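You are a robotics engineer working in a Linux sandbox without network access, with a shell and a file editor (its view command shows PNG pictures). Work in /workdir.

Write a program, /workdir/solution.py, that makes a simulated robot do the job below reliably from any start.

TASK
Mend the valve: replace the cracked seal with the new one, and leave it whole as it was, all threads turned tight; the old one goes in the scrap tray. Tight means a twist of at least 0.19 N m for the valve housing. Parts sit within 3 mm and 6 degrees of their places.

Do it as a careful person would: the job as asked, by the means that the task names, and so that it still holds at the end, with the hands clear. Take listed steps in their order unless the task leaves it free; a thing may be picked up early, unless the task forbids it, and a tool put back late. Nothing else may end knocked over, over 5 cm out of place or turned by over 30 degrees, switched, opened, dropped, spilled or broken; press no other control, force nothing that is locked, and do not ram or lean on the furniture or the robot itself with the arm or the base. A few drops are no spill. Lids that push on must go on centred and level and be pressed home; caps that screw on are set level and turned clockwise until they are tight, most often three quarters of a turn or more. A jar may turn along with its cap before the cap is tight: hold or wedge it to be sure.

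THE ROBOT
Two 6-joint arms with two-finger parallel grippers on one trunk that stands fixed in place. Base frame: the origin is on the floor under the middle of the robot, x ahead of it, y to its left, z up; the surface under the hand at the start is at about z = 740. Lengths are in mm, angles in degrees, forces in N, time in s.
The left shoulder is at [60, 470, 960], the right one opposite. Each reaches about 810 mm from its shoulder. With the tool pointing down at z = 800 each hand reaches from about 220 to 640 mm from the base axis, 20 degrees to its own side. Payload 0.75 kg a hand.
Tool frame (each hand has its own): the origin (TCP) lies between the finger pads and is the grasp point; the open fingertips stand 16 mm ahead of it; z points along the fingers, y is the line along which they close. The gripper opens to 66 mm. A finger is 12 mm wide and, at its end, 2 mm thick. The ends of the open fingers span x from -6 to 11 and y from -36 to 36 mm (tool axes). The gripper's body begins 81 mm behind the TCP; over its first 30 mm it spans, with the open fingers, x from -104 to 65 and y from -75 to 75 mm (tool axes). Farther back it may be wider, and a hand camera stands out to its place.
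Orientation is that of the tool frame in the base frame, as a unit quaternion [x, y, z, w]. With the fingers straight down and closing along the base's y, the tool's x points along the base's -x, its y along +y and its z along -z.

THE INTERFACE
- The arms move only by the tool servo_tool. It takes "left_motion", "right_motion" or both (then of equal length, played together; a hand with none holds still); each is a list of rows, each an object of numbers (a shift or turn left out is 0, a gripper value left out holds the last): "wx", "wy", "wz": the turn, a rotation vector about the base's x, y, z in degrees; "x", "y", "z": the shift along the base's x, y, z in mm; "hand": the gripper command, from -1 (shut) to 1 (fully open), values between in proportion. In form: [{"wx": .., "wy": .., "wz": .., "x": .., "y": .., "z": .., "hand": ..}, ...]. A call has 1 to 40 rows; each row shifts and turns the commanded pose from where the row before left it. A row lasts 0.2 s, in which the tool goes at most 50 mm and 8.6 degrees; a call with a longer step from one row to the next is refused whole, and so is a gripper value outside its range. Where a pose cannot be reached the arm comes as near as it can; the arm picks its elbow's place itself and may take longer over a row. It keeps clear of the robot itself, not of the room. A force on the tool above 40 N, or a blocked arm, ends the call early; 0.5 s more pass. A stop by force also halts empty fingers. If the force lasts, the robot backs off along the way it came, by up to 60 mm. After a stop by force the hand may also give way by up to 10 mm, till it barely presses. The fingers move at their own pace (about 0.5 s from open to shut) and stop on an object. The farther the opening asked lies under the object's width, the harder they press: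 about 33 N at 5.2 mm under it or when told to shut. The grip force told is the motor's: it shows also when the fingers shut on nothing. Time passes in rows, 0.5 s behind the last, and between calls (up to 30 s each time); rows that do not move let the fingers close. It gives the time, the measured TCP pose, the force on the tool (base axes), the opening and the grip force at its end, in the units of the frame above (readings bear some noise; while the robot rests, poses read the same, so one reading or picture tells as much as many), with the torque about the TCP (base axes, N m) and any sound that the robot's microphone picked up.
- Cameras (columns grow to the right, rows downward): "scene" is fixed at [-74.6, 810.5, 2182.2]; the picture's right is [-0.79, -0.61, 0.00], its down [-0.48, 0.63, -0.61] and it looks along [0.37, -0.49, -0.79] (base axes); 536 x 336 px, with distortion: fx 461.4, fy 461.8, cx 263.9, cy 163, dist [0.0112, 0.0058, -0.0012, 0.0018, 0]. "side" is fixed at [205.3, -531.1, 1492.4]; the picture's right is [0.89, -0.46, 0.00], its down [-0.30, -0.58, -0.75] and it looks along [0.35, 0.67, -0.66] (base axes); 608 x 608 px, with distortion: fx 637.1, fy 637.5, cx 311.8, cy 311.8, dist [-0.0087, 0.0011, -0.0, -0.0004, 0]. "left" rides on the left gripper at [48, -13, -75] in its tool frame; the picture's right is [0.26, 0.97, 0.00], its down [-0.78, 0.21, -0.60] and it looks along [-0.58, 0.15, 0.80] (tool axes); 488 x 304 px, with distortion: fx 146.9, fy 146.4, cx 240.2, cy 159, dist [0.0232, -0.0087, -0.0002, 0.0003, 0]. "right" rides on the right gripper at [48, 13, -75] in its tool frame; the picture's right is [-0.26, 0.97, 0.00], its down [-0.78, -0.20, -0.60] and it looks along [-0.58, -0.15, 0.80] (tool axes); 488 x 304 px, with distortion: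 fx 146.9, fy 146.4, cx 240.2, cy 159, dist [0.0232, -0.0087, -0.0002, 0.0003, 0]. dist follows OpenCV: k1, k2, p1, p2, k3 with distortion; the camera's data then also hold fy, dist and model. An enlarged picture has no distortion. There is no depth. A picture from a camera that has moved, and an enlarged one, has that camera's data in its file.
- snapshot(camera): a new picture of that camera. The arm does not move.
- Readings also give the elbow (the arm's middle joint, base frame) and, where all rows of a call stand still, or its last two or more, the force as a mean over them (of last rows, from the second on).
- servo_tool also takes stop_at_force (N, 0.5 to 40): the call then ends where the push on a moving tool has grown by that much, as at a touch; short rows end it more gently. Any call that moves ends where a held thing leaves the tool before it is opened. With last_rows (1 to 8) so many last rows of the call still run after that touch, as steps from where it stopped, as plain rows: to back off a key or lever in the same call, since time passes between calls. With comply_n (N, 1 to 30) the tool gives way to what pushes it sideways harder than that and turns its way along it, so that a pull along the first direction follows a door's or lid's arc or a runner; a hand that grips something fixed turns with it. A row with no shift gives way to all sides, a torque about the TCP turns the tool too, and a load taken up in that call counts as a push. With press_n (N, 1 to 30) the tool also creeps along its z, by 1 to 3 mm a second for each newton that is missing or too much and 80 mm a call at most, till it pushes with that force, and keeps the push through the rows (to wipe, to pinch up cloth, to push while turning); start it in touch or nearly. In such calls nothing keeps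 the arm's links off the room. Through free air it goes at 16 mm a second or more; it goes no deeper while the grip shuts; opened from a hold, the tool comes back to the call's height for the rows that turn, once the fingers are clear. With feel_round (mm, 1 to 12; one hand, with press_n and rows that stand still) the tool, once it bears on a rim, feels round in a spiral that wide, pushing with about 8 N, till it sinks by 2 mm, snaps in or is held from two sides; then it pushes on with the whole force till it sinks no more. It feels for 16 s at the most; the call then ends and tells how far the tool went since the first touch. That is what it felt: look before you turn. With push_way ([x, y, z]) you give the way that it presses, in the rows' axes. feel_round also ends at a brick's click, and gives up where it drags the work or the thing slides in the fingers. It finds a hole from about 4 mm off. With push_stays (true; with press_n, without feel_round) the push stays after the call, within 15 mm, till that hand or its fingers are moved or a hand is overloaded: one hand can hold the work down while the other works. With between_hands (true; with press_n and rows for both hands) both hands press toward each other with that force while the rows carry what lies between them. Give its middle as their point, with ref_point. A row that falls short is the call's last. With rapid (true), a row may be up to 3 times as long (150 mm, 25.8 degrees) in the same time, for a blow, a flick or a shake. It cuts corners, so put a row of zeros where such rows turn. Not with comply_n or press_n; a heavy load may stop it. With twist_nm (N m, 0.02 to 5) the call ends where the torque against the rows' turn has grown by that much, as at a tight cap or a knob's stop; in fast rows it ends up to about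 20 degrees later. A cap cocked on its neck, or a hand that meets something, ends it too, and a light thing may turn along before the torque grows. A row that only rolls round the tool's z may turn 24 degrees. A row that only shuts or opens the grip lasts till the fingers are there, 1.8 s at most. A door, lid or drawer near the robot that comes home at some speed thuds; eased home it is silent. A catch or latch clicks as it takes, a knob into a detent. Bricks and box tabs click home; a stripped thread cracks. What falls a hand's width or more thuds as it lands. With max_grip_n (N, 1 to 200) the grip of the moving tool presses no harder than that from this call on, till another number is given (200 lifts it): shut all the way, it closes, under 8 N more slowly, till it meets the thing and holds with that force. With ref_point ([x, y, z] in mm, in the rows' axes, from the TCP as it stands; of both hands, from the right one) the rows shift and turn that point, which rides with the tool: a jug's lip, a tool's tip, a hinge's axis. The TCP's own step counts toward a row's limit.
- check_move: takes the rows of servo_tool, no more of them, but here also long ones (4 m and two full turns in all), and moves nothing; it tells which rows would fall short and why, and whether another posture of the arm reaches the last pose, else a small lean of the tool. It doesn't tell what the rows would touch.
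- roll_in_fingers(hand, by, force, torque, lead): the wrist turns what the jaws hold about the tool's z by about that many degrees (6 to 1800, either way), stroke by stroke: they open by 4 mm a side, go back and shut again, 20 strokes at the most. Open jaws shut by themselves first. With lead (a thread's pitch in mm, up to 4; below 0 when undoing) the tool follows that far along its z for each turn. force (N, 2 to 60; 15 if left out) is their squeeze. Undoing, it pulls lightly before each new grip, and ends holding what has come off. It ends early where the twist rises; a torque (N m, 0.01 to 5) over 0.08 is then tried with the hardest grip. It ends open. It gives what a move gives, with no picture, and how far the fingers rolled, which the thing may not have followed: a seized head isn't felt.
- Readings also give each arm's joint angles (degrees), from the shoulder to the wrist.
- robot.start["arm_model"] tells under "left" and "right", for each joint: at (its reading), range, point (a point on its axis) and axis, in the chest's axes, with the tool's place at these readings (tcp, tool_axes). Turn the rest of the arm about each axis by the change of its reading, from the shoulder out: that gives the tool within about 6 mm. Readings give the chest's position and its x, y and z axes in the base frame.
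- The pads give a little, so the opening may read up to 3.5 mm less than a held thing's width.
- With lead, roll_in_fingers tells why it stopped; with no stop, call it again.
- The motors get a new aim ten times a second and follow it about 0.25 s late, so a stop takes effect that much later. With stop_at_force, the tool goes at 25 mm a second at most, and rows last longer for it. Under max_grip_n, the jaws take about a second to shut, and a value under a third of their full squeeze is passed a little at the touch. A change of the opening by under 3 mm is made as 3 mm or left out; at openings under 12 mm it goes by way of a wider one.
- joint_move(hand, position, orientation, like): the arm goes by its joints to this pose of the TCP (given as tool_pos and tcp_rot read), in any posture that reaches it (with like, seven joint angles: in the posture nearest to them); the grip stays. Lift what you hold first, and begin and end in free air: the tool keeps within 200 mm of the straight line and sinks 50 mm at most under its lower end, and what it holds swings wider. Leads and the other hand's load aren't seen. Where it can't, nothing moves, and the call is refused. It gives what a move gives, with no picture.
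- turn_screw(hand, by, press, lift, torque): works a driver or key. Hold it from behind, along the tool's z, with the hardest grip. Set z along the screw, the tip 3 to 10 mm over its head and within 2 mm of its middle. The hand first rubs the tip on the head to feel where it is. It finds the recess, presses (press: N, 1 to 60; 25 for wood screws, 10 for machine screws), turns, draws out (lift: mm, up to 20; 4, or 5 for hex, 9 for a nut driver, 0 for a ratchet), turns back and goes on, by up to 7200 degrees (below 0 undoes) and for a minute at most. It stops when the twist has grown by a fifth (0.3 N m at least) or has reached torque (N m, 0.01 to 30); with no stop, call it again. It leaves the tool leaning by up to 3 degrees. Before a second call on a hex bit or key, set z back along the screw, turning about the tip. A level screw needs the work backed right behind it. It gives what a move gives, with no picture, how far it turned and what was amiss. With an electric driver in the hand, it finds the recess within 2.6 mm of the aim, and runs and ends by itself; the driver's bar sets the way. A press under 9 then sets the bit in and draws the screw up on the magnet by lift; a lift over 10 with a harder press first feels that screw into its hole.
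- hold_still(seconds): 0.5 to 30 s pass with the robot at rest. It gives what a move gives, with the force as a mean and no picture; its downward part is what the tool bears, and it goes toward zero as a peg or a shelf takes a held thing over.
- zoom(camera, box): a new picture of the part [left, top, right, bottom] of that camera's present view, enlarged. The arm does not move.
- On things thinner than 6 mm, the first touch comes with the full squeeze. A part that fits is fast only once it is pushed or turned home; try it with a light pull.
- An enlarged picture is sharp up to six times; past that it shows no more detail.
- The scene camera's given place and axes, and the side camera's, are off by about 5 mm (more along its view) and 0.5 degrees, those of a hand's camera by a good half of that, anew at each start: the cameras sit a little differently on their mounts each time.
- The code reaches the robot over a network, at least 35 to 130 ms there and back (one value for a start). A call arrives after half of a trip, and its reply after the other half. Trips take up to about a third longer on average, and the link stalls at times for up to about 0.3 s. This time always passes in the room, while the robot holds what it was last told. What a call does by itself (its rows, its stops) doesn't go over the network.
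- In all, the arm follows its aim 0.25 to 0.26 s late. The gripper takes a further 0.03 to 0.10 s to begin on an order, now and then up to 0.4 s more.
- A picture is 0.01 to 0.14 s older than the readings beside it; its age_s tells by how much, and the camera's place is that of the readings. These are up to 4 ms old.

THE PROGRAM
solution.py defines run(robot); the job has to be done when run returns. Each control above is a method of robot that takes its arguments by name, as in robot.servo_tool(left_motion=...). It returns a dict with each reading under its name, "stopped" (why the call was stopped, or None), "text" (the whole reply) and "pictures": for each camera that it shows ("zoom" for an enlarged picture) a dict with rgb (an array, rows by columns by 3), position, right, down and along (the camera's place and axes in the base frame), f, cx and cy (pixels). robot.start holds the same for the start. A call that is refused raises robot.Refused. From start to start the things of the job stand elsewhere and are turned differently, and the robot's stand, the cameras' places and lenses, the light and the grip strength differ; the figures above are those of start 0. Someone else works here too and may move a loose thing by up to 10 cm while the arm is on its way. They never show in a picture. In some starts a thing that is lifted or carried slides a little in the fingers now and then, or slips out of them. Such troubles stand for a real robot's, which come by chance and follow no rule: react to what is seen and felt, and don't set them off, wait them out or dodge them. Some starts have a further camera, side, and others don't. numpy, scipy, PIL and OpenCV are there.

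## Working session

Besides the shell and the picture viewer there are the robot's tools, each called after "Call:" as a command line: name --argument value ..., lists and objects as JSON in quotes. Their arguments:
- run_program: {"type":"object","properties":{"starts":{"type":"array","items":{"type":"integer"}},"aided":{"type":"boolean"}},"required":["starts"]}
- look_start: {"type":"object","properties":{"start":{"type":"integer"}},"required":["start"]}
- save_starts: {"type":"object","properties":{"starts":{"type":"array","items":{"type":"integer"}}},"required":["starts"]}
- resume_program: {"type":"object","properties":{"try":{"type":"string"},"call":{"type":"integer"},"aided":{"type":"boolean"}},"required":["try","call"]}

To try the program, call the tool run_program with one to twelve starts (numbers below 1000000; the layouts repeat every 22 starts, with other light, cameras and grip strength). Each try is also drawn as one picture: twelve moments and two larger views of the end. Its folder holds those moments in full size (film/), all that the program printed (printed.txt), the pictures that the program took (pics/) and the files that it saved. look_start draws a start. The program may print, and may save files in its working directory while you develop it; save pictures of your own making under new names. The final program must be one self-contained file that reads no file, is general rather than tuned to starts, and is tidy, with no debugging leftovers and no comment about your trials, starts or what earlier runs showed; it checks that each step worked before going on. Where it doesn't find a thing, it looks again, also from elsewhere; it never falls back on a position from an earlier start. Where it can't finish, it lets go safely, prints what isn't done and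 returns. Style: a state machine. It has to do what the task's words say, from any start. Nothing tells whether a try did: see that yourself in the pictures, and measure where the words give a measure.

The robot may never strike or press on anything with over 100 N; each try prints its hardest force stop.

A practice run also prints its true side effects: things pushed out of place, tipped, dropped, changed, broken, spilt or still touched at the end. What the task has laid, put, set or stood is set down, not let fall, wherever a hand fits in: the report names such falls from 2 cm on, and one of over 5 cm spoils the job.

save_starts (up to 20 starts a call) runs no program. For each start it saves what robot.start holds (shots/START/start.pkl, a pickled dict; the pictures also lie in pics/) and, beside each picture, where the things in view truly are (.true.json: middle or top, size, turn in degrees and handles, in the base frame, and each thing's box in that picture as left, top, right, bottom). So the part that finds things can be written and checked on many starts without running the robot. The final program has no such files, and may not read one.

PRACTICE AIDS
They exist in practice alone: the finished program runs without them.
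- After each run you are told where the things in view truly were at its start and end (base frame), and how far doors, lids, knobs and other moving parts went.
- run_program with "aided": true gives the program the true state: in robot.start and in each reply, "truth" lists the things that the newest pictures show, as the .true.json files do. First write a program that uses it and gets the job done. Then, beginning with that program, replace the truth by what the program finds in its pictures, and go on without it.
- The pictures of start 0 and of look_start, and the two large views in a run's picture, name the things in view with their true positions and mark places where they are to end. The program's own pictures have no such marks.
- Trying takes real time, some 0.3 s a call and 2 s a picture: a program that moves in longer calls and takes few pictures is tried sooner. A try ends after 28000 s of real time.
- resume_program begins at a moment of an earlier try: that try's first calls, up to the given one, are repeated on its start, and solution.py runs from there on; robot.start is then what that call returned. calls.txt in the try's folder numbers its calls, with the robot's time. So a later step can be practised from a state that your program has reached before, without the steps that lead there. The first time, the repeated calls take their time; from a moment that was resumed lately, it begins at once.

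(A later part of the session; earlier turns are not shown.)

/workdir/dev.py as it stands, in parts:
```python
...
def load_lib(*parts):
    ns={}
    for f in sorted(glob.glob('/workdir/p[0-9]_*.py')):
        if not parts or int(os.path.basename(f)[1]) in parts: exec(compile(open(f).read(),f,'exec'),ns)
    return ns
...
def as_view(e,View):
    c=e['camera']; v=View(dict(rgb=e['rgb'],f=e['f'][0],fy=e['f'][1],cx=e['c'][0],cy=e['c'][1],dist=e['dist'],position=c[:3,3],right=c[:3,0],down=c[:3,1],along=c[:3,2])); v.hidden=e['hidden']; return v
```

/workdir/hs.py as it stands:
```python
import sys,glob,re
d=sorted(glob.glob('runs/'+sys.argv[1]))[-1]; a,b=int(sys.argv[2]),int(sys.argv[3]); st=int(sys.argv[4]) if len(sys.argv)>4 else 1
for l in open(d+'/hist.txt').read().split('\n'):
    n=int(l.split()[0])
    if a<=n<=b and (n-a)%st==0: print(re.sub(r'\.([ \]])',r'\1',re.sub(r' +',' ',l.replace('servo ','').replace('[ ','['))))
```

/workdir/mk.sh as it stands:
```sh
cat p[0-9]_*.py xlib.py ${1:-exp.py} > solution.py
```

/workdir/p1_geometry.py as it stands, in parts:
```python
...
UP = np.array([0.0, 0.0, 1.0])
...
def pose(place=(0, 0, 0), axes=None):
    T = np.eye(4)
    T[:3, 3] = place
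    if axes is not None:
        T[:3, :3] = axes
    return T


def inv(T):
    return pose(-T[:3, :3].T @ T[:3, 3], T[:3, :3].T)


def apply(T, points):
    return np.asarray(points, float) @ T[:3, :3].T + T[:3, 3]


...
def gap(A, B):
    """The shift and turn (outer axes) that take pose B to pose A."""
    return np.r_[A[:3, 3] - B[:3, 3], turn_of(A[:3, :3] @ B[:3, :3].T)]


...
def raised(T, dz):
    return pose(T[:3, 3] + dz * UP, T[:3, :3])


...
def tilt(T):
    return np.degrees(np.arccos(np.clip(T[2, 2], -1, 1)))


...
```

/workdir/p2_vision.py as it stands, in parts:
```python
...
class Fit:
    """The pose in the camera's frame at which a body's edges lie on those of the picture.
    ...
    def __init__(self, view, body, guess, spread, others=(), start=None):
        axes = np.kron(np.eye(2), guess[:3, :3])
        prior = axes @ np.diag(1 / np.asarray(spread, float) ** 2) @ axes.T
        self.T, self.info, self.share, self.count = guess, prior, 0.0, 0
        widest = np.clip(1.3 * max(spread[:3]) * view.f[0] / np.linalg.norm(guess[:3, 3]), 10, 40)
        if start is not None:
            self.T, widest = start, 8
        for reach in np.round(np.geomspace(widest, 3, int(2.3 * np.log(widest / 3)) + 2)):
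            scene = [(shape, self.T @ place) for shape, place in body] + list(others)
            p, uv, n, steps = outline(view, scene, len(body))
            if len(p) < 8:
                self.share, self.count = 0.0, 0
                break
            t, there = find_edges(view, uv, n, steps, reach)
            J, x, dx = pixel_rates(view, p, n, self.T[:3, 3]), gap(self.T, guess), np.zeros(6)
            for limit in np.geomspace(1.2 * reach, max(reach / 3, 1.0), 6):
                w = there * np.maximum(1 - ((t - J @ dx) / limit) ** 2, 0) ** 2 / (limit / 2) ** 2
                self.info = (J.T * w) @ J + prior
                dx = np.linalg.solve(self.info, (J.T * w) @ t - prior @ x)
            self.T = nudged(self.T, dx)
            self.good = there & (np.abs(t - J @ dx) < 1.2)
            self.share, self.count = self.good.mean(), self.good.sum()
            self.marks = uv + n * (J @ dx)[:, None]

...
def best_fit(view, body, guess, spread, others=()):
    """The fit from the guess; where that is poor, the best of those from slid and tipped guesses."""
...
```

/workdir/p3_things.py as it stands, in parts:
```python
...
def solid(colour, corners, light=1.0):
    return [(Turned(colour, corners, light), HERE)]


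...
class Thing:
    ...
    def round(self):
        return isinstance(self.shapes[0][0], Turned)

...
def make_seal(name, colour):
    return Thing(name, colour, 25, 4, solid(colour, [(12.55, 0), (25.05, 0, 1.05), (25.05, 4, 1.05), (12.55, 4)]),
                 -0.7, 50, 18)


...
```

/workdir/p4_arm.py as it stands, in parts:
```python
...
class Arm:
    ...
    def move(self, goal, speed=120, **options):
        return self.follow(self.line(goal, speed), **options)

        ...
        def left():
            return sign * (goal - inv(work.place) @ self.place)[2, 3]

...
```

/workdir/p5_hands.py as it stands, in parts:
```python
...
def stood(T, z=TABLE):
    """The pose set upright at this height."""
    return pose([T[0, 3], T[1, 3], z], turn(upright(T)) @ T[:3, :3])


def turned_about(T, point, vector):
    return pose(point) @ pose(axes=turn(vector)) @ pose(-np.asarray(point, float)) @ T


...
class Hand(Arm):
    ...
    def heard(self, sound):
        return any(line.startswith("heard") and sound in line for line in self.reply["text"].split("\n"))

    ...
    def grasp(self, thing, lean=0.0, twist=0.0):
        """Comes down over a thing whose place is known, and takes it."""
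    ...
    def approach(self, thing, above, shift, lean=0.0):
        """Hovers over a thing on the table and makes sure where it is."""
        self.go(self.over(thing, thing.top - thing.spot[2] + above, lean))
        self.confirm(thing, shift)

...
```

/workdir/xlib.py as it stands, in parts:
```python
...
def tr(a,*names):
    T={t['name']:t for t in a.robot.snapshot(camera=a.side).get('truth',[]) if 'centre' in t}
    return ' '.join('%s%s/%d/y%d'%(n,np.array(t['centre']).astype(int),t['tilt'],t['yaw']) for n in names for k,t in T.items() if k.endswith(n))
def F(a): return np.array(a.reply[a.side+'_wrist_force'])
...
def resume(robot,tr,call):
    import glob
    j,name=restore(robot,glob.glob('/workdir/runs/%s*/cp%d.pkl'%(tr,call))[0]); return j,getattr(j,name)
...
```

View /workdir/pics/a.png

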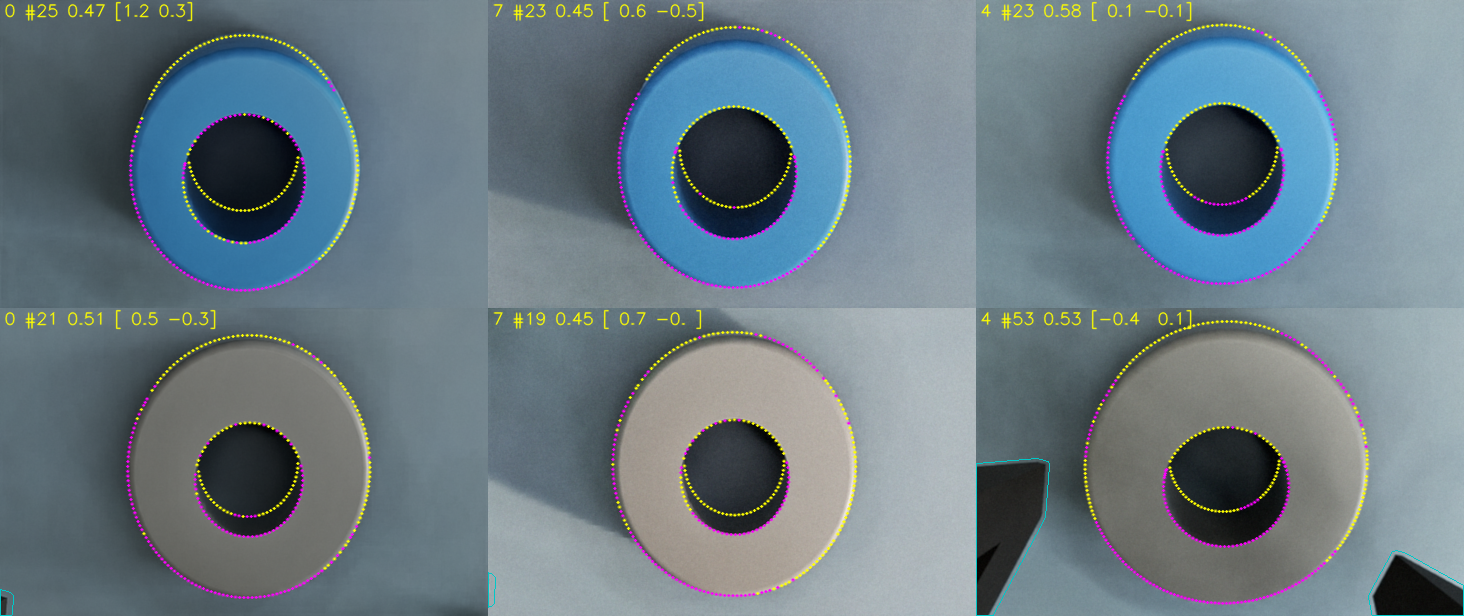

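```bash
cd /workdir && python3 - <<'E'
s=open('p2_vision.py').read()
s=s.replace('''        widest = np.clip(1.3 * max(spread[:3]) * view.f[0] / np.linalg.norm(guess[:3, 3]), 10, 40)
''','''        scale = view.f[0] / np.linalg.norm(guess[:3, 3])
        widest, blur = np.clip(1.3 * max(spread[:3]) * scale, 10, 40), np.clip(BL * scale, 1, 2)
''')
s=s.replace("max(reach / 3, 1.0), 6)","max(reach / 3, blur), 6)").replace("(np.abs(t - J @ dx) < 1.2)","(np.abs(t - J @ dx) < 1.2 * blur)")
open('p2_vision.py','w').write(s)
E
cat > an21.py <<'E'
from dev import *
N=load_lib(1,2,3); globals().update({k:v for k,v in N.items() if not k.startswith('__')})
mk={'float':make_float,'lid':make_lid,'collar':make_collar,'funnel':make_funnel,'cracked seal':lambda:make_seal('cracked seal','black'),'new seal':lambda:make_seal('new seal','red')}
items=[]
for d in sorted(glob.glob('runs/072_start*')):
    L=pickle.load(open(d+'/log.pkl','rb'))
    for i,e in enumerate(L):
        name=' '.join(e['tag'].split()[1:-1]); old=float(e['tag'].split()[-1])
        if name not in mk or np.abs(e['guess'][:3,3]).max()<100 or old==0: continue
        v=as_view(e,View); th=mk[name](); g=inv(v.camera)@e['guess']
        if np.linalg.norm(gap(g,e['T'])[:3])>15 or e['guess'][2,3]>741: continue
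        items.append((d,i,name,v,th,g,e))
for BL,sh in eval(sys.argv[1]):
    N['BL']=BL; res={}
    for d,i,name,v,th,g,e in items:
        if name not in ('float','lid','collar'): continue
        body=th.body()+(solid(th.colour,[(0,0),(12.8,0),(12.8,.02),(0,.02)],.5) if sh else [])
        f=best_fit(v,body,g,[5,5,5,1.5,1.5,.01]); W=v.camera@f.T
        res.setdefault(name,[]).append((f.share,abs(W[2,3]-740),tilt(W)))
    print('BL',BL,sh)
    for k,r in res.items(): r=np.array(r); print('  ',k,len(r),'mean',r.mean(0),'worst',r[:,0].min().round(2),r[:,1:].max(0))
E
time python3 an21.py '[(0,0),(0,1),(.25,1),(.35,1),(.5,1)]'
```

```text
BL 0 0
   lid 18 mean [0.62 0.94 1.25] worst 0.53 [3.53 5.1 ]
   float 20 mean [0.62 0.78 0.97] worst 0.5 [4.93 5.31]
   collar 20 mean [0.85 0.46 0.42] worst 0.7 [1.32 0.96]
BL 0 1
   lid 18 mean [0.79 0.77 1.06] worst 0.65 [1.61 2.24]
   float 20 mean [0.77 0.66 1.18] worst 0.66 [4.07 5.76]
   collar 20 mean [0.95 0.49 0.33] worst 0.81 [1.28 0.54]
BL 0.25 1
   lid 18 mean [0.79 0.76 1.06] worst 0.65 [1.61 2.24]
   float 20 mean [0.77 0.66 1.18] worst 0.66 [4.07 5.76]
   collar 20 mean [0.95 0.48 0.32] worst 0.81 [1.28 0.54]
BL 0.35 1
   lid 18 mean [0.81 0.79 1.11] worst 0.71 [2.05 2.75]
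   float 20 mean [0.79 0.65 1.12] worst 0.69 [3.99 5.78]
   collar 20 mean [0.96 0.51 0.28] worst 0.82 [1.37 0.52]
BL 0.5 1
   lid 18 mean [0.84 0.92 1.31] worst 0.72 [2.66 4.15]
   float 20 mean [0.81 0.63 1.06] worst 0.69 [3.95 5.8 ]
   collar 20 mean [0.96 0.53 0.26] worst 0.83 [1.4  0.51]
real	0m30.272s
user	0m29.948s
sys	0m0.480s
```

```bash
cd /workdir && sed -i 's/np.clip(BL \* scale, 1, 2)/np.clip(0.3 * scale, 1, 2)/' p2_vision.py && cat >> an21.py <<'E'
res={}
for d,i,name,v,th,g,e in items:
    body=th.body()+(solid(th.colour,[(0,0),(12.8,0),(12.8,.02),(0,.02)],.5) if name in ('float','lid','collar') else [])
    f=best_fit(v,body,g,[5,5,5,1.5,1.5,.01]); W=v.camera@f.T
    G=np.kron(np.eye(2),v.camera[:3,:3]); C=G@np.linalg.inv(f.info)@G.T; sg=np.sqrt(np.diag(C))
    f2=Fit(v,body,inv(v.camera)@stood(W) if 0 else inv(v.camera)@pose([W[0,3],W[1,3],740]),[3,3,.01,.01,.01,.01]); W2=v.camera@f2.T
    res.setdefault(name,[]).append((f.share,abs(W[2,3]-740),tilt(W),sg[2],np.hypot(sg[3],sg[4]),f2.share,np.linalg.norm((W2-W)[:2,3])))
for k,r in res.items():
    r=np.array(r); print(k); print(r[np.argsort(-r[:,2])][[0,1,2,len(r)//2,-1]])
E
python3 an21.py '[]'
```

```text
funnel
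[[0.78 1.21 2.55 0.17 0.43 0.7  1.81]
 [0.82 2.51 2.42 0.19 0.43 0.63 2.14]
 [0.98 0.05 0.61 0.13 0.6  0.98 0.38]
 [1.   0.41 0.29 0.14 0.43 1.   0.26]
 [0.99 0.23 0.08 0.14 0.45 0.99 0.1 ]]
lid
[[0.79 1.22 2.25 0.11 0.3  0.66 0.91]
 [0.65 1.56 2.15 0.11 0.28 0.71 1.07]
 [0.8  0.86 2.01 0.09 0.28 0.69 0.7 ]
 [0.81 0.16 0.75 0.08 0.25 0.82 0.24]
 [0.76 0.34 0.09 0.06 0.17 0.77 0.17]]
float
[[0.71 3.93 5.77 0.14 0.26 0.63 3.22]
 [0.78 0.39 1.32 0.13 0.34 0.81 0.5 ]
 [0.69 0.41 0.89 0.36 0.51 0.67 0.37]
 [0.74 0.21 0.58 0.13 0.27 0.76 0.07]
 [0.83 0.44 0.23 0.05 0.16 0.85 0.28]]
collar
[[0.99 0.07 0.53 0.07 0.15 0.99 0.07]
 [0.97 0.93 0.46 0.11 0.15 0.96 0.15]
 [0.93 0.27 0.44 0.08 0.15 0.93 0.12]
 [0.95 0.34 0.28 0.05 0.14 0.95 0.18]
 [0.96 0.01 0.09 0.05 0.13 0.97 0.02]]
cracked seal
[[0.85 1.11 1.08 0.16 0.79 0.85 0.18]
 [0.93 4.6  1.04 0.09 0.32 0.27 0.87]
 [0.94 1.11 0.84 0.09 0.31 0.63 0.1 ]
 [0.93 3.41 0.23 0.09 0.31 0.4  1.24]
 [0.91 0.36 0.03 0.07 0.22 0.91 0.12]]
```

```bash
cd /workdir && sed -n 12,45p runs/072_start9/full.txt | cut -c1-170; python3 hs.py 072_start9 29 36 | cut -c1-120; python3 hs.py 072_start9 68 77| cut -c1-120; echo; grep -A14 'cracked seal at' runs/072_start7/full.txt | cut -c1-170 | head -24;  grep -A8 'close cracked seal at' runs/072_start8/full.txt | cut -c1-170 | head -34
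```

```text
   #8 l valve 0.97 n341 [-0.5  0.  -0.1 -0.  -0.1] err [-0.9  2.6 -0.1] tilt 0.1/0
   close funnel at [-2.3  0.7 20.8] -> [-2.2  0.1 21.3] w 31.4 F [ 2.1 -0.4  0.3] [-5.9  1.2 -1. ]
TROUBLE pull_funnel call 35 the fingers missed the funnel ['grasp', 'logged_close', 'close_on']
== recover call 35 t 75.2
== pull_funnel call 41 t 84.6
   #9 l valve 0.95 n334 [-0.1  0.1  0.1  0.4  0.1] err [-0.3  2.3  0.1] tilt 0.4/0
   surprise 23 True
   close funnel at [ 0.4 -0.1 22.4] -> [ 0.6  0.2 22.2] w 31.7 F [ 9.8 -2.1  0.7] [ 8.4 -2.4  2. ]
   ! call 60 servo_tool ['heard: pop']  
   #10 l funnel 0.76 n186 [ 0.8  1.7  1.2 -2.5 -0.3] err [-0.7  3.4  1.2] tilt 2.4/2
== park call 62 t 110.1
   #11 l funnel 0.86 n208 [ 0.3 -0.2 -0.2 -0.  -0. ] err [-2.9  1.3  0.4] tilt 0.1/1
   #12 l funnel 0.99 n223 [ 0.2 -0.2 -0.2  0.1 -0. ] err [-2.6  1.8 -0.2] tilt 0.1/0
== lift_stack call 71 t 132.4
   #13 l valve 0.96 n308 [-0.3  0.3 -0.1  0.  -0. ] err [-0.7  2.8 -0.1] tilt 0.1/0
   close piston at [-0.4 -0.2 87.8] -> [-1.  -2.9 88. ] w 55.7 F [-8.9  1.6 -1.8] [ 0.9 -0.9 -0.2]
TROUBLE lift_stack call 76 the fingers missed the piston ['grasp', 'logged_close', 'close_on']
== recover call 76 t 144.8
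== lift_stack call 82 t 153.9
   #14 l valve 0.96 n304 [ 0.2  0.1 -0.1 -0.  -0. ] err [-0.2  2.7 -0.1] tilt 0.0/0
   close piston at [ 0.4 -0.3 88. ] -> [-0.3 -3.1 87.9] w 55.7 F [ 1.4 -1.3 -0.4] [ 6.4 -3.6  1.5]
TROUBLE lift_stack call 89 the fingers missed the piston ['grasp', 'logged_close', 'close_on']
== recover call 89 t 166.4
== lift_stack call 95 t 175.9
   #15 l valve 0.95 n304 [ 0.1 -0.1  0.2  0.   0. ] err [-0.3  2.5  0.2] tilt 0.0/0
   ! call 106 servo_tool ['heard: pop']  
   close piston at [-1.4 -0.4 88.6] -> [-1.4 -1.  88.7] w 55.4 F [ 2.5 -1.6  0.6] [ 2.9 -1.7  0.4]
TROUBLE lift_stack call 106 the fingers missed the piston ['grasp', 'logged_close', 'close_on']
Traceback (most recent call last):
  File "solution.py", line 1575, in run
    try: test(robot)
         ~~~~^^^^^^^
  File "solution.py", line 1622, in test
    drive(setup(robot))
29 t64.6 [526.5 361.2 190.1] F[1 1 0] w65.9 | [334.9 -284.6 238.9] F[4 2 2] w65.9
31 t67.8 [527.8 359.8 163.6] F[0 -1 -0] w65.9 | [334.5 -284.3 238.6] F[0 1 -1] w65.9
32 t69.3 [527.2 361 162.2] F[0 -0 -1] w65.9 | [334.5 -284.3 238.6] F[1 2 -0] w65.9
33 t70.7 [527 361 162.2] F[-1 0 -2] w65.9 | [334.5 -284.4 238.7] F[1 1 -2] w65.9
34 t72.7 [524.1 361.6 154.2] F[2 -0 0] w65.9 | [334.5 -284.4 238.7] F[0 1 -1] w65.9
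35 t75.2 [524.3 360.9 154.7] F[-6 1 -1] w31.4 | [334.5 -284.5 238.7] F[1 0 0] w65.9
36 t76.4 [524.4 360.9 155.5] F[-11 3 -3] w39.4 | [334.5 -284.5 238.8] F[0 2 0] w65.9
68 t125.8 [418.7 611.8 30.8] F[-3 -1 1] w46.4 | [333.7 -284.4 259 ] F[1 1 0] w65.9
69 t131.0 [418.6 611.4 167.9] F[-2 0 -3] w46.4 | [333.7 -284.3 259.3] F[0 -0 -0] w65.9
70 t132.4 [418.7 611.7 168.1] F[-1 1 -3] w65.6 | [333.7 -284.3 259.3] F[-0 -0 -0] w65.9
72 t136.9 [526.1 360.4 172.5] F[4 -1 0] w65.6 | [333.7 -284.3 259.4] F[1 1 0] w65.9
74 t140.4 [526.1 360.8 132.1] F[-5 1 -0] w65.6 | [333.7 -284.3 259.4] F[0 0 0] w65.9
75 t142.4 [525.8 360.5 125.1] F[-9 2 -2] w65.6 | [333.7 -284.3 259.4] F[-1 1 0] w65.9
76 t144.8 [525.2 357.7 125.3] F[1 -1 -0] w55.7 | [333.7 -284.3 259.4] F[0 -0 -0] w65.9
77 t145.9 [525.7 359.3 125 ] F[0 -1 -0] w63.7 | [333.7 -284.3 259.4] F[-0 0 -0] w65.9

   close cracked seal at [-0.2  0.8 -0.9] -> [-0.1  0.7 -0.9] w 48.8 F [-2.2  4.  -3.1] [-0.6  1.7  0. ]
   shove 15 calls, short 84.0 F [ 2.5 -4.4  1.3] work moved [0.5 1.1 1.1]
TROUBLE strip call 193 the cracked seal sticks on the tube []
== recover call 193 t 441.2
   shove 32 calls, short 28.9 F [-2.5  1.7 -0.5] work moved [0.6 0.3 3.7]
== pass_old_seal call 225 t 477.9
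   ! call 227 servo_tool  stopped in row 9 (left hand): the held thing left the tool; the commanded pose is now the  
TROUBLE pass_old_seal call 227 the cracked seal has slipped out of the left hand ['step_aside', 'straight', 'move']
Traceback (most recent call last):
  File "solution.py", line 1575, in run
    try: test(robot)
         ~~~~^^^^^^^
  File "solution.py", line 1622, in test
    drive(setup(robot))
    ~~~~~^^^^^^^^^^^^^^
TROUBLE strip call 158 the cracked seal has slipped out of the left hand ['logged_shove', 'shove', 'send']
== recover call 158 t 381.3
== find_lost call 161 t 387.6
   #29 l piston 0.71 n135 [ 0.3  0.9  0.7  2.7 -2.1] err [ 0.2  1.9 -0.1] tilt 6.8/7
   gauge cracked seal True 26.5 err [-0.3  2.3 -0.4] tilt 6.8/17
== strip call 164 t 389.7
   #30 l piston 0.90 n222 [ 0.2 -0.4  0.4 -0.1 -0.2] err [-0.4  2.3  0.6] tilt 0.8/1
   close cracked seal at [-0.3 -0.  -0.6] -> [-0.6  0.  -0.6] w 48.6 F [-3.4  3.8 -3.8] [-7.9  8.1  0.4]
   shove 24 calls, short -1.9 F [  9.3 -10.3   7.7] work moved [ 0.6  1.3 14.2]
   #31 l cracked seal 0.85 n229 [-0.3 -0.1  0.7 -7.  -9.9] err [-0.6  2.3  0.4] tilt 12.8/14
== pass_old_seal call 203 t 444.5
   #32 l cracked seal 1.00 n292 [-0.1 -0.2  0.1 -1.  -0.4] err [0.5 2.5 0.7] tilt 0.7/1
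   #33 l cracked seal 0.85 n196 [ 1.5 -1.9  1.1 -1.1 -0.2] err [1.2 0.6 1.1] tilt 1.1/0
== start_seal call 214 t 476.1
   #34 l stand 0.86 n269 [-1.   0.6 -0.6 -0.  -0.2] err [-1.   2.6 -0.1] tilt 0.2/0
   #35 l new seal 0.76 n164 [ 0.1 -0.1  0.3 -0.1  0.6] err [-0.9  2.6  0.3] tilt 0.6/0
```

```bash
cd /workdir && grep -h '== pull_funnel' runs/072_start{5,16,9,1}/full.txt; ls runs/072_start5 | tr '\n' ' '; for s in 5 16; do sed -n '/== pull_funnel/,/== lift_stack/p' runs/072_start$s/full.txt | cut -c1-150 | head -8; done; cat runs/072_start9/printed.txt | tail -5 | cut -c1-600; python3 hs.py 072_start5 33 52 | cut -c1-60
```

```text
== pull_funnel call 29 t 60.1
== pull_funnel call 26 t 53.9
== pull_funnel call 28 t 60.6
== pull_funnel call 41 t 84.6
== pull_funnel call 26 t 55.5
calls.txt cp0.pkl cp15.pkl cp29.pkl cp50.pkl cp59.pkl cp64.pkl cp70.pkl cp75.pkl cp81.pkl cp89.pkl cp95.pkl film film.png full.txt hist.txt log.pkl pics printed.txt solution.py == pull_funnel call 29 t 60.1
   #9 l valve 0.91 n279 [ 0.1 -0.3  0.3 -0.1 -0.1] err [ 0.  -5.3  0.3] tilt 0.1/0
   close funnel at [ 0.1  1.1 23. ] -> [ 0.9  1.  22.8] w 33.6 F [-1.8  0.7 -1.5] [ 7.9 -2.7  0. ]
   ! call 48 servo_tool ['heard: pop']  
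   #10 l funnel 0.80 n181 [ 0.2  0.2  1.3 -2.5 -0.9] err [-1.  -4.4  1.1] tilt 2.0/2
== park call 50 t 92.6
   ! call 51 servo_tool ['heard: pop']  
   #11 l funnel 0.62 n109 [ 11.9   3.6   0.6   3.6 -16.7] err [ 3.1  0.2 -3.9] tilt 17.0/21
== pull_funnel call 26 t 53.9
   #8 l valve 0.93 n306 [-0.6 -0.6  0.  -0.1 -0. ] err [2.3 1.6 0. ] tilt 0.1/0
   close funnel at [ 0.9 -0.5 24.4] -> [ 1.2  0.1 24.2] w 34.2 F [ 1.4 -2.1  0.4] [-8.3  3.5  0.5]
   ! call 40 servo_tool ['heard: pop']  
   #9 l funnel 0.77 n171 [-0.3  0.3  3.8 -1.2 -0.3] err [2.2 2.2 1.2] tilt 1.0/1
== park call 42 t 79.1
   ! call 43 servo_tool ['heard: pop']  
   #10 l funnel 0.80 n159 [  9.5  -6.1   4.1  -9.7 -17.7] err [-4.9  0.8 -0.4] tilt 20.1/20
TROUBLE lift_stack call 76 the fingers missed the piston ['grasp', 'logged_close', 'close_on']
TROUBLE lift_stack call 89 the fingers missed the piston ['grasp', 'logged_close', 'close_on']
TROUBLE lift_stack call 106 the fingers missed the piston ['grasp', 'logged_close', 'close_on']
== lift_stack call 95 t 175.9
END Trouble('the fingers missed the piston')
33 t69.9 [572.5 307.4 167.9] F[13 -4 2] w66.1 | [336 -268.1 
34 t71.6 [571.4 306.1 167.4] F[6 -2 -1] w66.1 | [336 -268.1 
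35 t73.4 [572.1 306.4 169.2] F[10 -3 0] w66.1 | [336 -268 23
36 t74.8 [572.8 306.1 169.9] F[11 -4 2] w66.1 | [336 -268 23
37 t76.9 [572.4 307.9 164.4] F[-2 1 -2] w66.1 | [336 -268 23
38 t79.5 [573.1 307.8 164.2] F[8 -3 0] w33.6 | [335.9 -268 2
39 t80.5 [571.9 305.4 166.7] F[-8 2 1] w33.2 | [335.9 -268 2
40 t81.6 [572 305.3 166.7] F[-5 1 1] w33.2 | [335.9 -268 240
41 t82.6 [572 305.4 166.6] F[-8 1 -0] w33.2 | [335.9 -268 24
42 t83.7 [572.3 305.4 167.3] F[-16 6 0] w33.2 | [335.9 -268.
43 t84.7 [572.3 305.5 167.8] F[-15 4 -3] w33.2 | [335.9 -268
44 t85.7 [572.2 305.9 167.7] F[-14 5 -3] w33.2 | [335.8 -268
45 t86.8 [571.1 306.2 170.1] F[-18 7 -9] w33.2 | [335.8 -268
46 t87.8 [571.2 306 170.2] F[-8 2 -13] w33.2 | [335.8 -268.1
47 t88.8 [571.2 306 170.2] F[-3 1 -11] w33.2 | [335.8 -268.1
48 t89.8 [572.2 305.8 173.2] F[-4 1 -8] w33.2 | [335.8 -268.
49 t92.6 [572.5 308.6 191 ] F[6 -2 -2] w33.2 | [335.8 -268.2
51 t98.9 [420.7 584.7 191.3] F[3 1 -1] w32.2 | [335.8 -268.2
52 t103.2 [421.4 581.3 68.8] F[-2 0 -3] w32.2 | [335.7 -268.
```

```bash
cd /workdir && cp p2_vision.py /tmp/p2_new.py && cat > exp.py <<'E'
def test(robot):
    import glob
    me=np.array(robot.start['left_tool_pos'])
    best=None
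    for name,call in (('072_start5',29),('072_start16',26),('072_start9',41)):
        j,state=resume(robot,name,call)
        d=np.linalg.norm(np.array(j.left.reply['left_tool_pos'])-me)+np.linalg.norm(np.array(j.right.reply['right_tool_pos'])-robot.start['right_tool_pos'])
        if best is None or d<best[0]: best=(d,name,call)
    j,state=resume(robot,*best[1:]); print('>>',best)
    hand,funnel=j.left,j.funnel
    hand.approach(j.valve,22,5,j.lean); funnel.width=34.5
    hand.grasp(funnel,j.lean)
    start=hand.place
    print('>>',tr(hand,'lid','piston','funnel'))
    for k,angle in enumerate((3,-3,5,-5,7,-7,9,-9,12,-12)):
        goal=raised(turned_about(start,apply(funnel.place,10*UP),angle*start[:3,1]),3)
        hand.move(goal,30,free=False)
        print('>>',angle,gap(hand.place,start).round(1),F(hand),hand.reply['left_moment'],hand.width,hand.heard('pop'),tr(hand,'lid','piston','funnel').replace('/y',' y'))
        if hand.heard('pop'): break
    hand.move(raised(start,25),30,free=False); print('>>',hand.heard('pop'),tr(hand,'lid','piston','funnel'))
E
sed -i 's/l\[:160\]/l[:220]/' xlib.py; sh mk.sh
```

```text
(no output)
```

Call:
resume_program --try "072_start5" --call 29 --aided true

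```text
start 5: the program ran to its end; ended at 109 s after 31 calls; force stops 0; side effects: fv funnel is still touched; picture: runs/073_start5/film.png
truly, at the start (base frame, mm): valve piston middle [570.0, 310.0, 822.0], turned -90.0 degrees; new seal middle [438.0, 92.0, 762.0], turned -63.0 degrees; backing collar middle [570.0, 310.0, 799.0], turned -90.0 degrees; valve housing middle [570.0, 310.0, 804.0], turned -90.0 degrees; housing lid middle [570.0, 310.0, 845.0], turned -90.0 degrees; overflow funnel middle [570.0, 310.0, 884.0], turned -90.0 degrees; cracked seal middle [570.0, 310.0, 789.0], turned -90.0 degrees; scrap top [570.0, -180.0, 744.0], turned -90.0 degrees; seal stand middle [438.0, 92.0, 753.0], turned -63.0 degrees; scrap tray middle [570.0, -180.0, 752.0], turned -90.0 degrees
truly, at the end (base frame, mm): valve piston middle [571.0, 310.0, 822.0], turned -90.0 degrees; new seal middle [438.0, 92.0, 762.0], turned -63.0 degrees; backing collar middle [570.0, 310.0, 799.0], turned -90.0 degrees; valve housing middle [570.0, 310.0, 804.0], turned -90.0 degrees; housing lid middle [570.0, 310.0, 845.0], turned -90.0 degrees; overflow funnel middle [568.0, 311.0, 910.0], turned -89.0 degrees; cracked seal middle [571.0, 310.0, 789.0], turned -90.0 degrees; scrap top [570.0, -180.0, 744.0], turned -90.0 degrees; leaflet middle [820.0, 238.0, 873.0], turned -78.0 degrees; seal stand middle [438.0, 92.0, 753.0], turned -63.0 degrees; scrap tray middle [570.0, -180.0, 752.0], turned -90.0 degrees
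>> (np.float64(0.4576491222541129), '072_start5', 29)
>> lid[570 310 845]/0/y-90 piston[570 310 823]/1/y-90 funnel[570 311 885]/1/y-90
>> 3 [-0.  -0.2  2.1  0.9  2.9 -0.3] [ 0.5 -0.6  1.1] [-0.03, 0.26, 0.04] 33.2 False lid[570 310 845]/0 y-90 piston[570 311 825]/1 y-90 funnel[571 311 888]/1 y-90
>> -3 [-1.8  0.4 -1.1 -0.8 -2.5  0. ] [ 3.9 -1.9 -3.6] [-0.11, -0.31, -0.08] 33.2 False lid[570 310 845]/0 y-90 piston[570 311 823]/2 y-90 funnel[568 312 885]/2 y-90
>> 5 [ 0.8 -1.   3.4  1.4  4.8 -0.1] [ 2.6 -1.   0.4] [0.06, 0.35, 0.01] 33.2 False lid[570 310 845]/0 y-90 piston[571 310 827]/1 y-90 funnel[572 310 889]/1 y-90
>> -5 [-1.3 -0.4 -1.9 -1.4 -4.2 -0.2] [ 3.8 -1.4 -4.8] [-0.08, -0.31, -0.07] 32.9 False lid[570 310 845]/0 y-90 piston[570 311 823]/1 y-89 funnel[568 311 885]/1 y-89
>> 7 [ 0.7 -1.4  1.6  2.1  6.8 -0.2] [ 5.3 -2.2  1.2] [0.03, 0.27, -0.03] 32.9 False lid[570 310 845]/0 y-90 piston[571 310 826]/2 y-89 funnel[572 309 888]/2 y-89
>> -7 [-1.5 -0.6 -2.4 -2.  -6.3 -0.2] [ 8.3 -4.4 -2.5] [0.03, -0.15, -0.05] 32.9 False lid[570 310 845]/0 y-90 piston[570 310 823]/2 y-89 funnel[568 311 885]/2 y-89
>> 9 [ 0.8 -1.3  1.2  2.8  8.9 -0.1] [-9.8  3.5 -3.2] [-0.09, 0.03, -0.07] 32.5 False lid[570 310 845]/0 y-90 piston[571 310 826]/2 y-89 funnel[573 309 888]/2 y-89
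>> -9 [-1.4 -0.8 -3.2 -2.6 -8.3  0.1] [12.3 -4.2 -5.3] [0.01, -0.03, -0.06] 32.5 False lid[570 310 845]/0 y-90 piston[569 310 823]/2 y-89 funnel[567 311 885]/2 y-89
>> 12 [ 2.5 -1.5  4.4  3.7 11.4 -0.2] [11.1 -4.   2.1] [0.0, 0.31, 0.02] 32.5 True lid[570 310 845]/0 y-90 piston[571 310 822]/0 y-90 funnel[572 310 893]/17 y-90
>> False lid[570 310 845]/0/y-90 piston[571 310 822]/0/y-90 funnel[568 311 910]/6/y-89
END ok
```

```bash
cd /workdir && sed -i 's/angle\*start\[:3,1\]/angle*unit(start[:3,0]*[1,1,0])/; s/(3,-3,5,-5,7,-7,9,-9,12,-12)/(2,-2,4,-4,6,-6,8,-8,10,-10,12,-12)/' exp.py && sh mk.sh
```

```text
(no output)
```

Call:
resume_program --try "072_start5" --call 29 --aided true

```text
start 5: the program ran to its end; ended at 88 s after 19 calls; force stops 0; side effects: fv funnel is still touched; picture: runs/074_start5/film.png
truly, at the start (base frame, mm): valve piston middle [570.0, 310.0, 822.0], turned -90.0 degrees; new seal middle [438.0, 92.0, 762.0], turned -63.0 degrees; backing collar middle [570.0, 310.0, 799.0], turned -90.0 degrees; valve housing middle [570.0, 310.0, 804.0], turned -90.0 degrees; housing lid middle [570.0, 310.0, 845.0], turned -90.0 degrees; overflow funnel middle [570.0, 310.0, 884.0], turned -90.0 degrees; cracked seal middle [570.0, 310.0, 789.0], turned -90.0 degrees; scrap top [570.0, -180.0, 744.0], turned -90.0 degrees; seal stand middle [438.0, 92.0, 753.0], turned -63.0 degrees; scrap tray middle [570.0, -180.0, 752.0], turned -90.0 degrees
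truly, at the end (base frame, mm): valve piston middle [570.0, 309.0, 822.0], turned -90.0 degrees; new seal middle [438.0, 92.0, 762.0], turned -63.0 degrees; valve housing middle [570.0, 310.0, 804.0], turned -90.0 degrees; housing lid middle [570.0, 310.0, 845.0], turned -90.0 degrees; overflow funnel middle [567.0, 311.0, 905.0], turned -89.0 degrees; scrap top [570.0, -180.0, 744.0], turned -90.0 degrees; leaflet middle [820.0, 238.0, 873.0], turned -78.0 degrees; seal stand middle [438.0, 92.0, 753.0], turned -63.0 degrees; scrap tray middle [570.0, -180.0, 752.0], turned -90.0 degrees
>> (np.float64(0.4576491222541129), '072_start5', 29)
>> lid[570 310 845]/0/y-90 piston[570 310 822]/0/y-90 funnel[570 310 884]/0/y-90
>> 2 [-0.5  1.9  1.2 -1.7  0.9 -0.2] [-10.7   4.8   0.1] [-0.01, -0.33, 0.0] 32.9 False lid[570 310 845]/0 y-90 piston[569 310 823]/1 y-90 funnel[570 312 885]/1 y-90
>> -2 [-1.5 -2.2  1.6  1.5 -0.3  0.2] [ 5.1 -1.6 -0.1] [-0.09, 0.27, -0.01] 32.9 False lid[570 310 845]/0 y-90 piston[570 310 824]/2 y-90 funnel[569 308 886]/2 y-90
>> 4 [-0.   2.3  1.4 -3.3  1.2 -0.2] [-10.2   4.9   0.2] [0.2, -0.37, -0.07] 32.9 False lid[570 310 845]/0 y-90 piston[570 310 824]/2 y-90 funnel[570 313 886]/2 y-90
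>> -4 [-0.8 -1.8  0.9  3.4 -0.9 -0.1] [ 4.8 -1.1  0.1] [-0.13, 0.27, -0.01] 32.5 False lid[570 310 845]/0 y-90 piston[570 310 824]/2 y-90 funnel[569 308 886]/2 y-90
>> 6 [-0.9  0.4  0.7 -5.8  2.1 -0. ] [-4.7  0.4 -0.1] [-0.14, -0.03, 0.03] 32.5 True lid[570 310 845]/0 y-90 piston[570 309 822]/1 y-90 funnel[569 311 887]/5 y-89
>> False lid[570 310 845]/0/y-90 piston[570 309 822]/0/y-90 funnel[567 311 905]/1/y-89
END ok
```

Call:
resume_program --try "072_start16" --call 26 --aided true

```text
start 16: the program ran to its end; ended at 84 s after 21 calls; force stops 0; side effects: fv funnel is still touched; picture: runs/075_start16/film.png
truly, at the start (base frame, mm): valve piston middle [520.0, 210.0, 822.0], turned -90.0 degrees; new seal middle [498.0, -105.0, 762.0], turned -60.0 degrees; valve housing middle [520.0, 210.0, 804.0], turned -90.0 degrees; housing lid middle [520.0, 210.0, 845.0], turned -90.0 degrees; overflow funnel middle [520.0, 210.0, 884.0], turned -90.0 degrees; cracked seal middle [520.0, 210.0, 789.0], turned -90.0 degrees; scrap top [520.0, -280.0, 744.0], turned -90.0 degrees; seal stand middle [498.0, -105.0, 753.0], turned -60.0 degrees
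truly, at the end (base frame, mm): valve piston middle [520.0, 211.0, 822.0], turned -92.0 degrees; new seal middle [498.0, -105.0, 762.0], turned -60.0 degrees; valve housing middle [520.0, 210.0, 804.0], turned -90.0 degrees; housing lid middle [520.0, 210.0, 845.0], turned -90.0 degrees; overflow funnel middle [520.0, 210.0, 912.0], turned -95.0 degrees; cracked seal middle [521.0, 211.0, 789.0], turned -92.0 degrees; scrap top [520.0, -280.0, 744.0], turned -90.0 degrees; scrap tray middle [520.0, -280.0, 752.0], turned -90.0 degrees; leaflet middle [744.0, 4.0, 873.0], turned -98.0 degrees; seal stand middle [498.0, -105.0, 753.0], turned -60.0 degrees
>> (np.float64(0.7335087491092922), '072_start16', 26)
>> lid[520 210 845]/0/y-90 piston[521 210 822]/0/y-90 funnel[521 210 884]/0/y-90
>> 2 [ 0.6  2.   1.7 -1.5  1.  -0.1] [-9.5  4.6 -3.7] [0.05, -0.36, 0.03] 35.1 False lid[520 210 845]/0 y-90 piston[520 210 824]/2 y-90 funnel[521 212 886]/2 y-90
>> -2 [-1.3 -1.7  1.8  1.6 -0.7 -0.1] [ 2.3 -2.3 -2.3] [-0.29, -0.04, 0.02] 34.8 False lid[520 210 845]/0 y-90 piston[520 210 824]/1 y-90 funnel[519 208 886]/2 y-90
>> 4 [ 0.4  1.7  1.6 -3.3  2.1 -0.2] [-2.9  1.3 -2.6] [0.16, 0.06, -0.08] 34.5 False lid[520 210 845]/0 y-90 piston[520 210 825]/2 y-90 funnel[521 212 887]/2 y-90
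>> -4 [-1.9 -2.  -0.3  3.4 -1.6  0.2] [ 5.6 -3.9 -2.1] [-0.38, 0.21, 0.04] 34.2 False lid[520 210 845]/0 y-90 piston[520 210 824]/2 y-91 funnel[519 208 886]/2 y-91
>> 6 [-0.6  0.9 -1.7 -5.   3.3  0.1] [ 5.  -3.  -2.3] [0.09, -0.04, 0.08] 33.6 False lid[520 210 845]/0 y-90 piston[520 210 824]/2 y-92 funnel[521 212 886]/2 y-93
>> -6 [-0.5 -0.7 -0.5  5.2 -2.8  0. ] [15.5 -8.6  2. ] [0.07, 0.29, 0.02] 33.1 True lid[520 210 845]/0 y-90 piston[520 211 822]/0 y-92 funnel[520 209 889]/5 y-95
>> False lid[520 210 845]/0/y-90 piston[520 211 822]/0/y-92 funnel[520 210 912]/1/y-95
END ok
```

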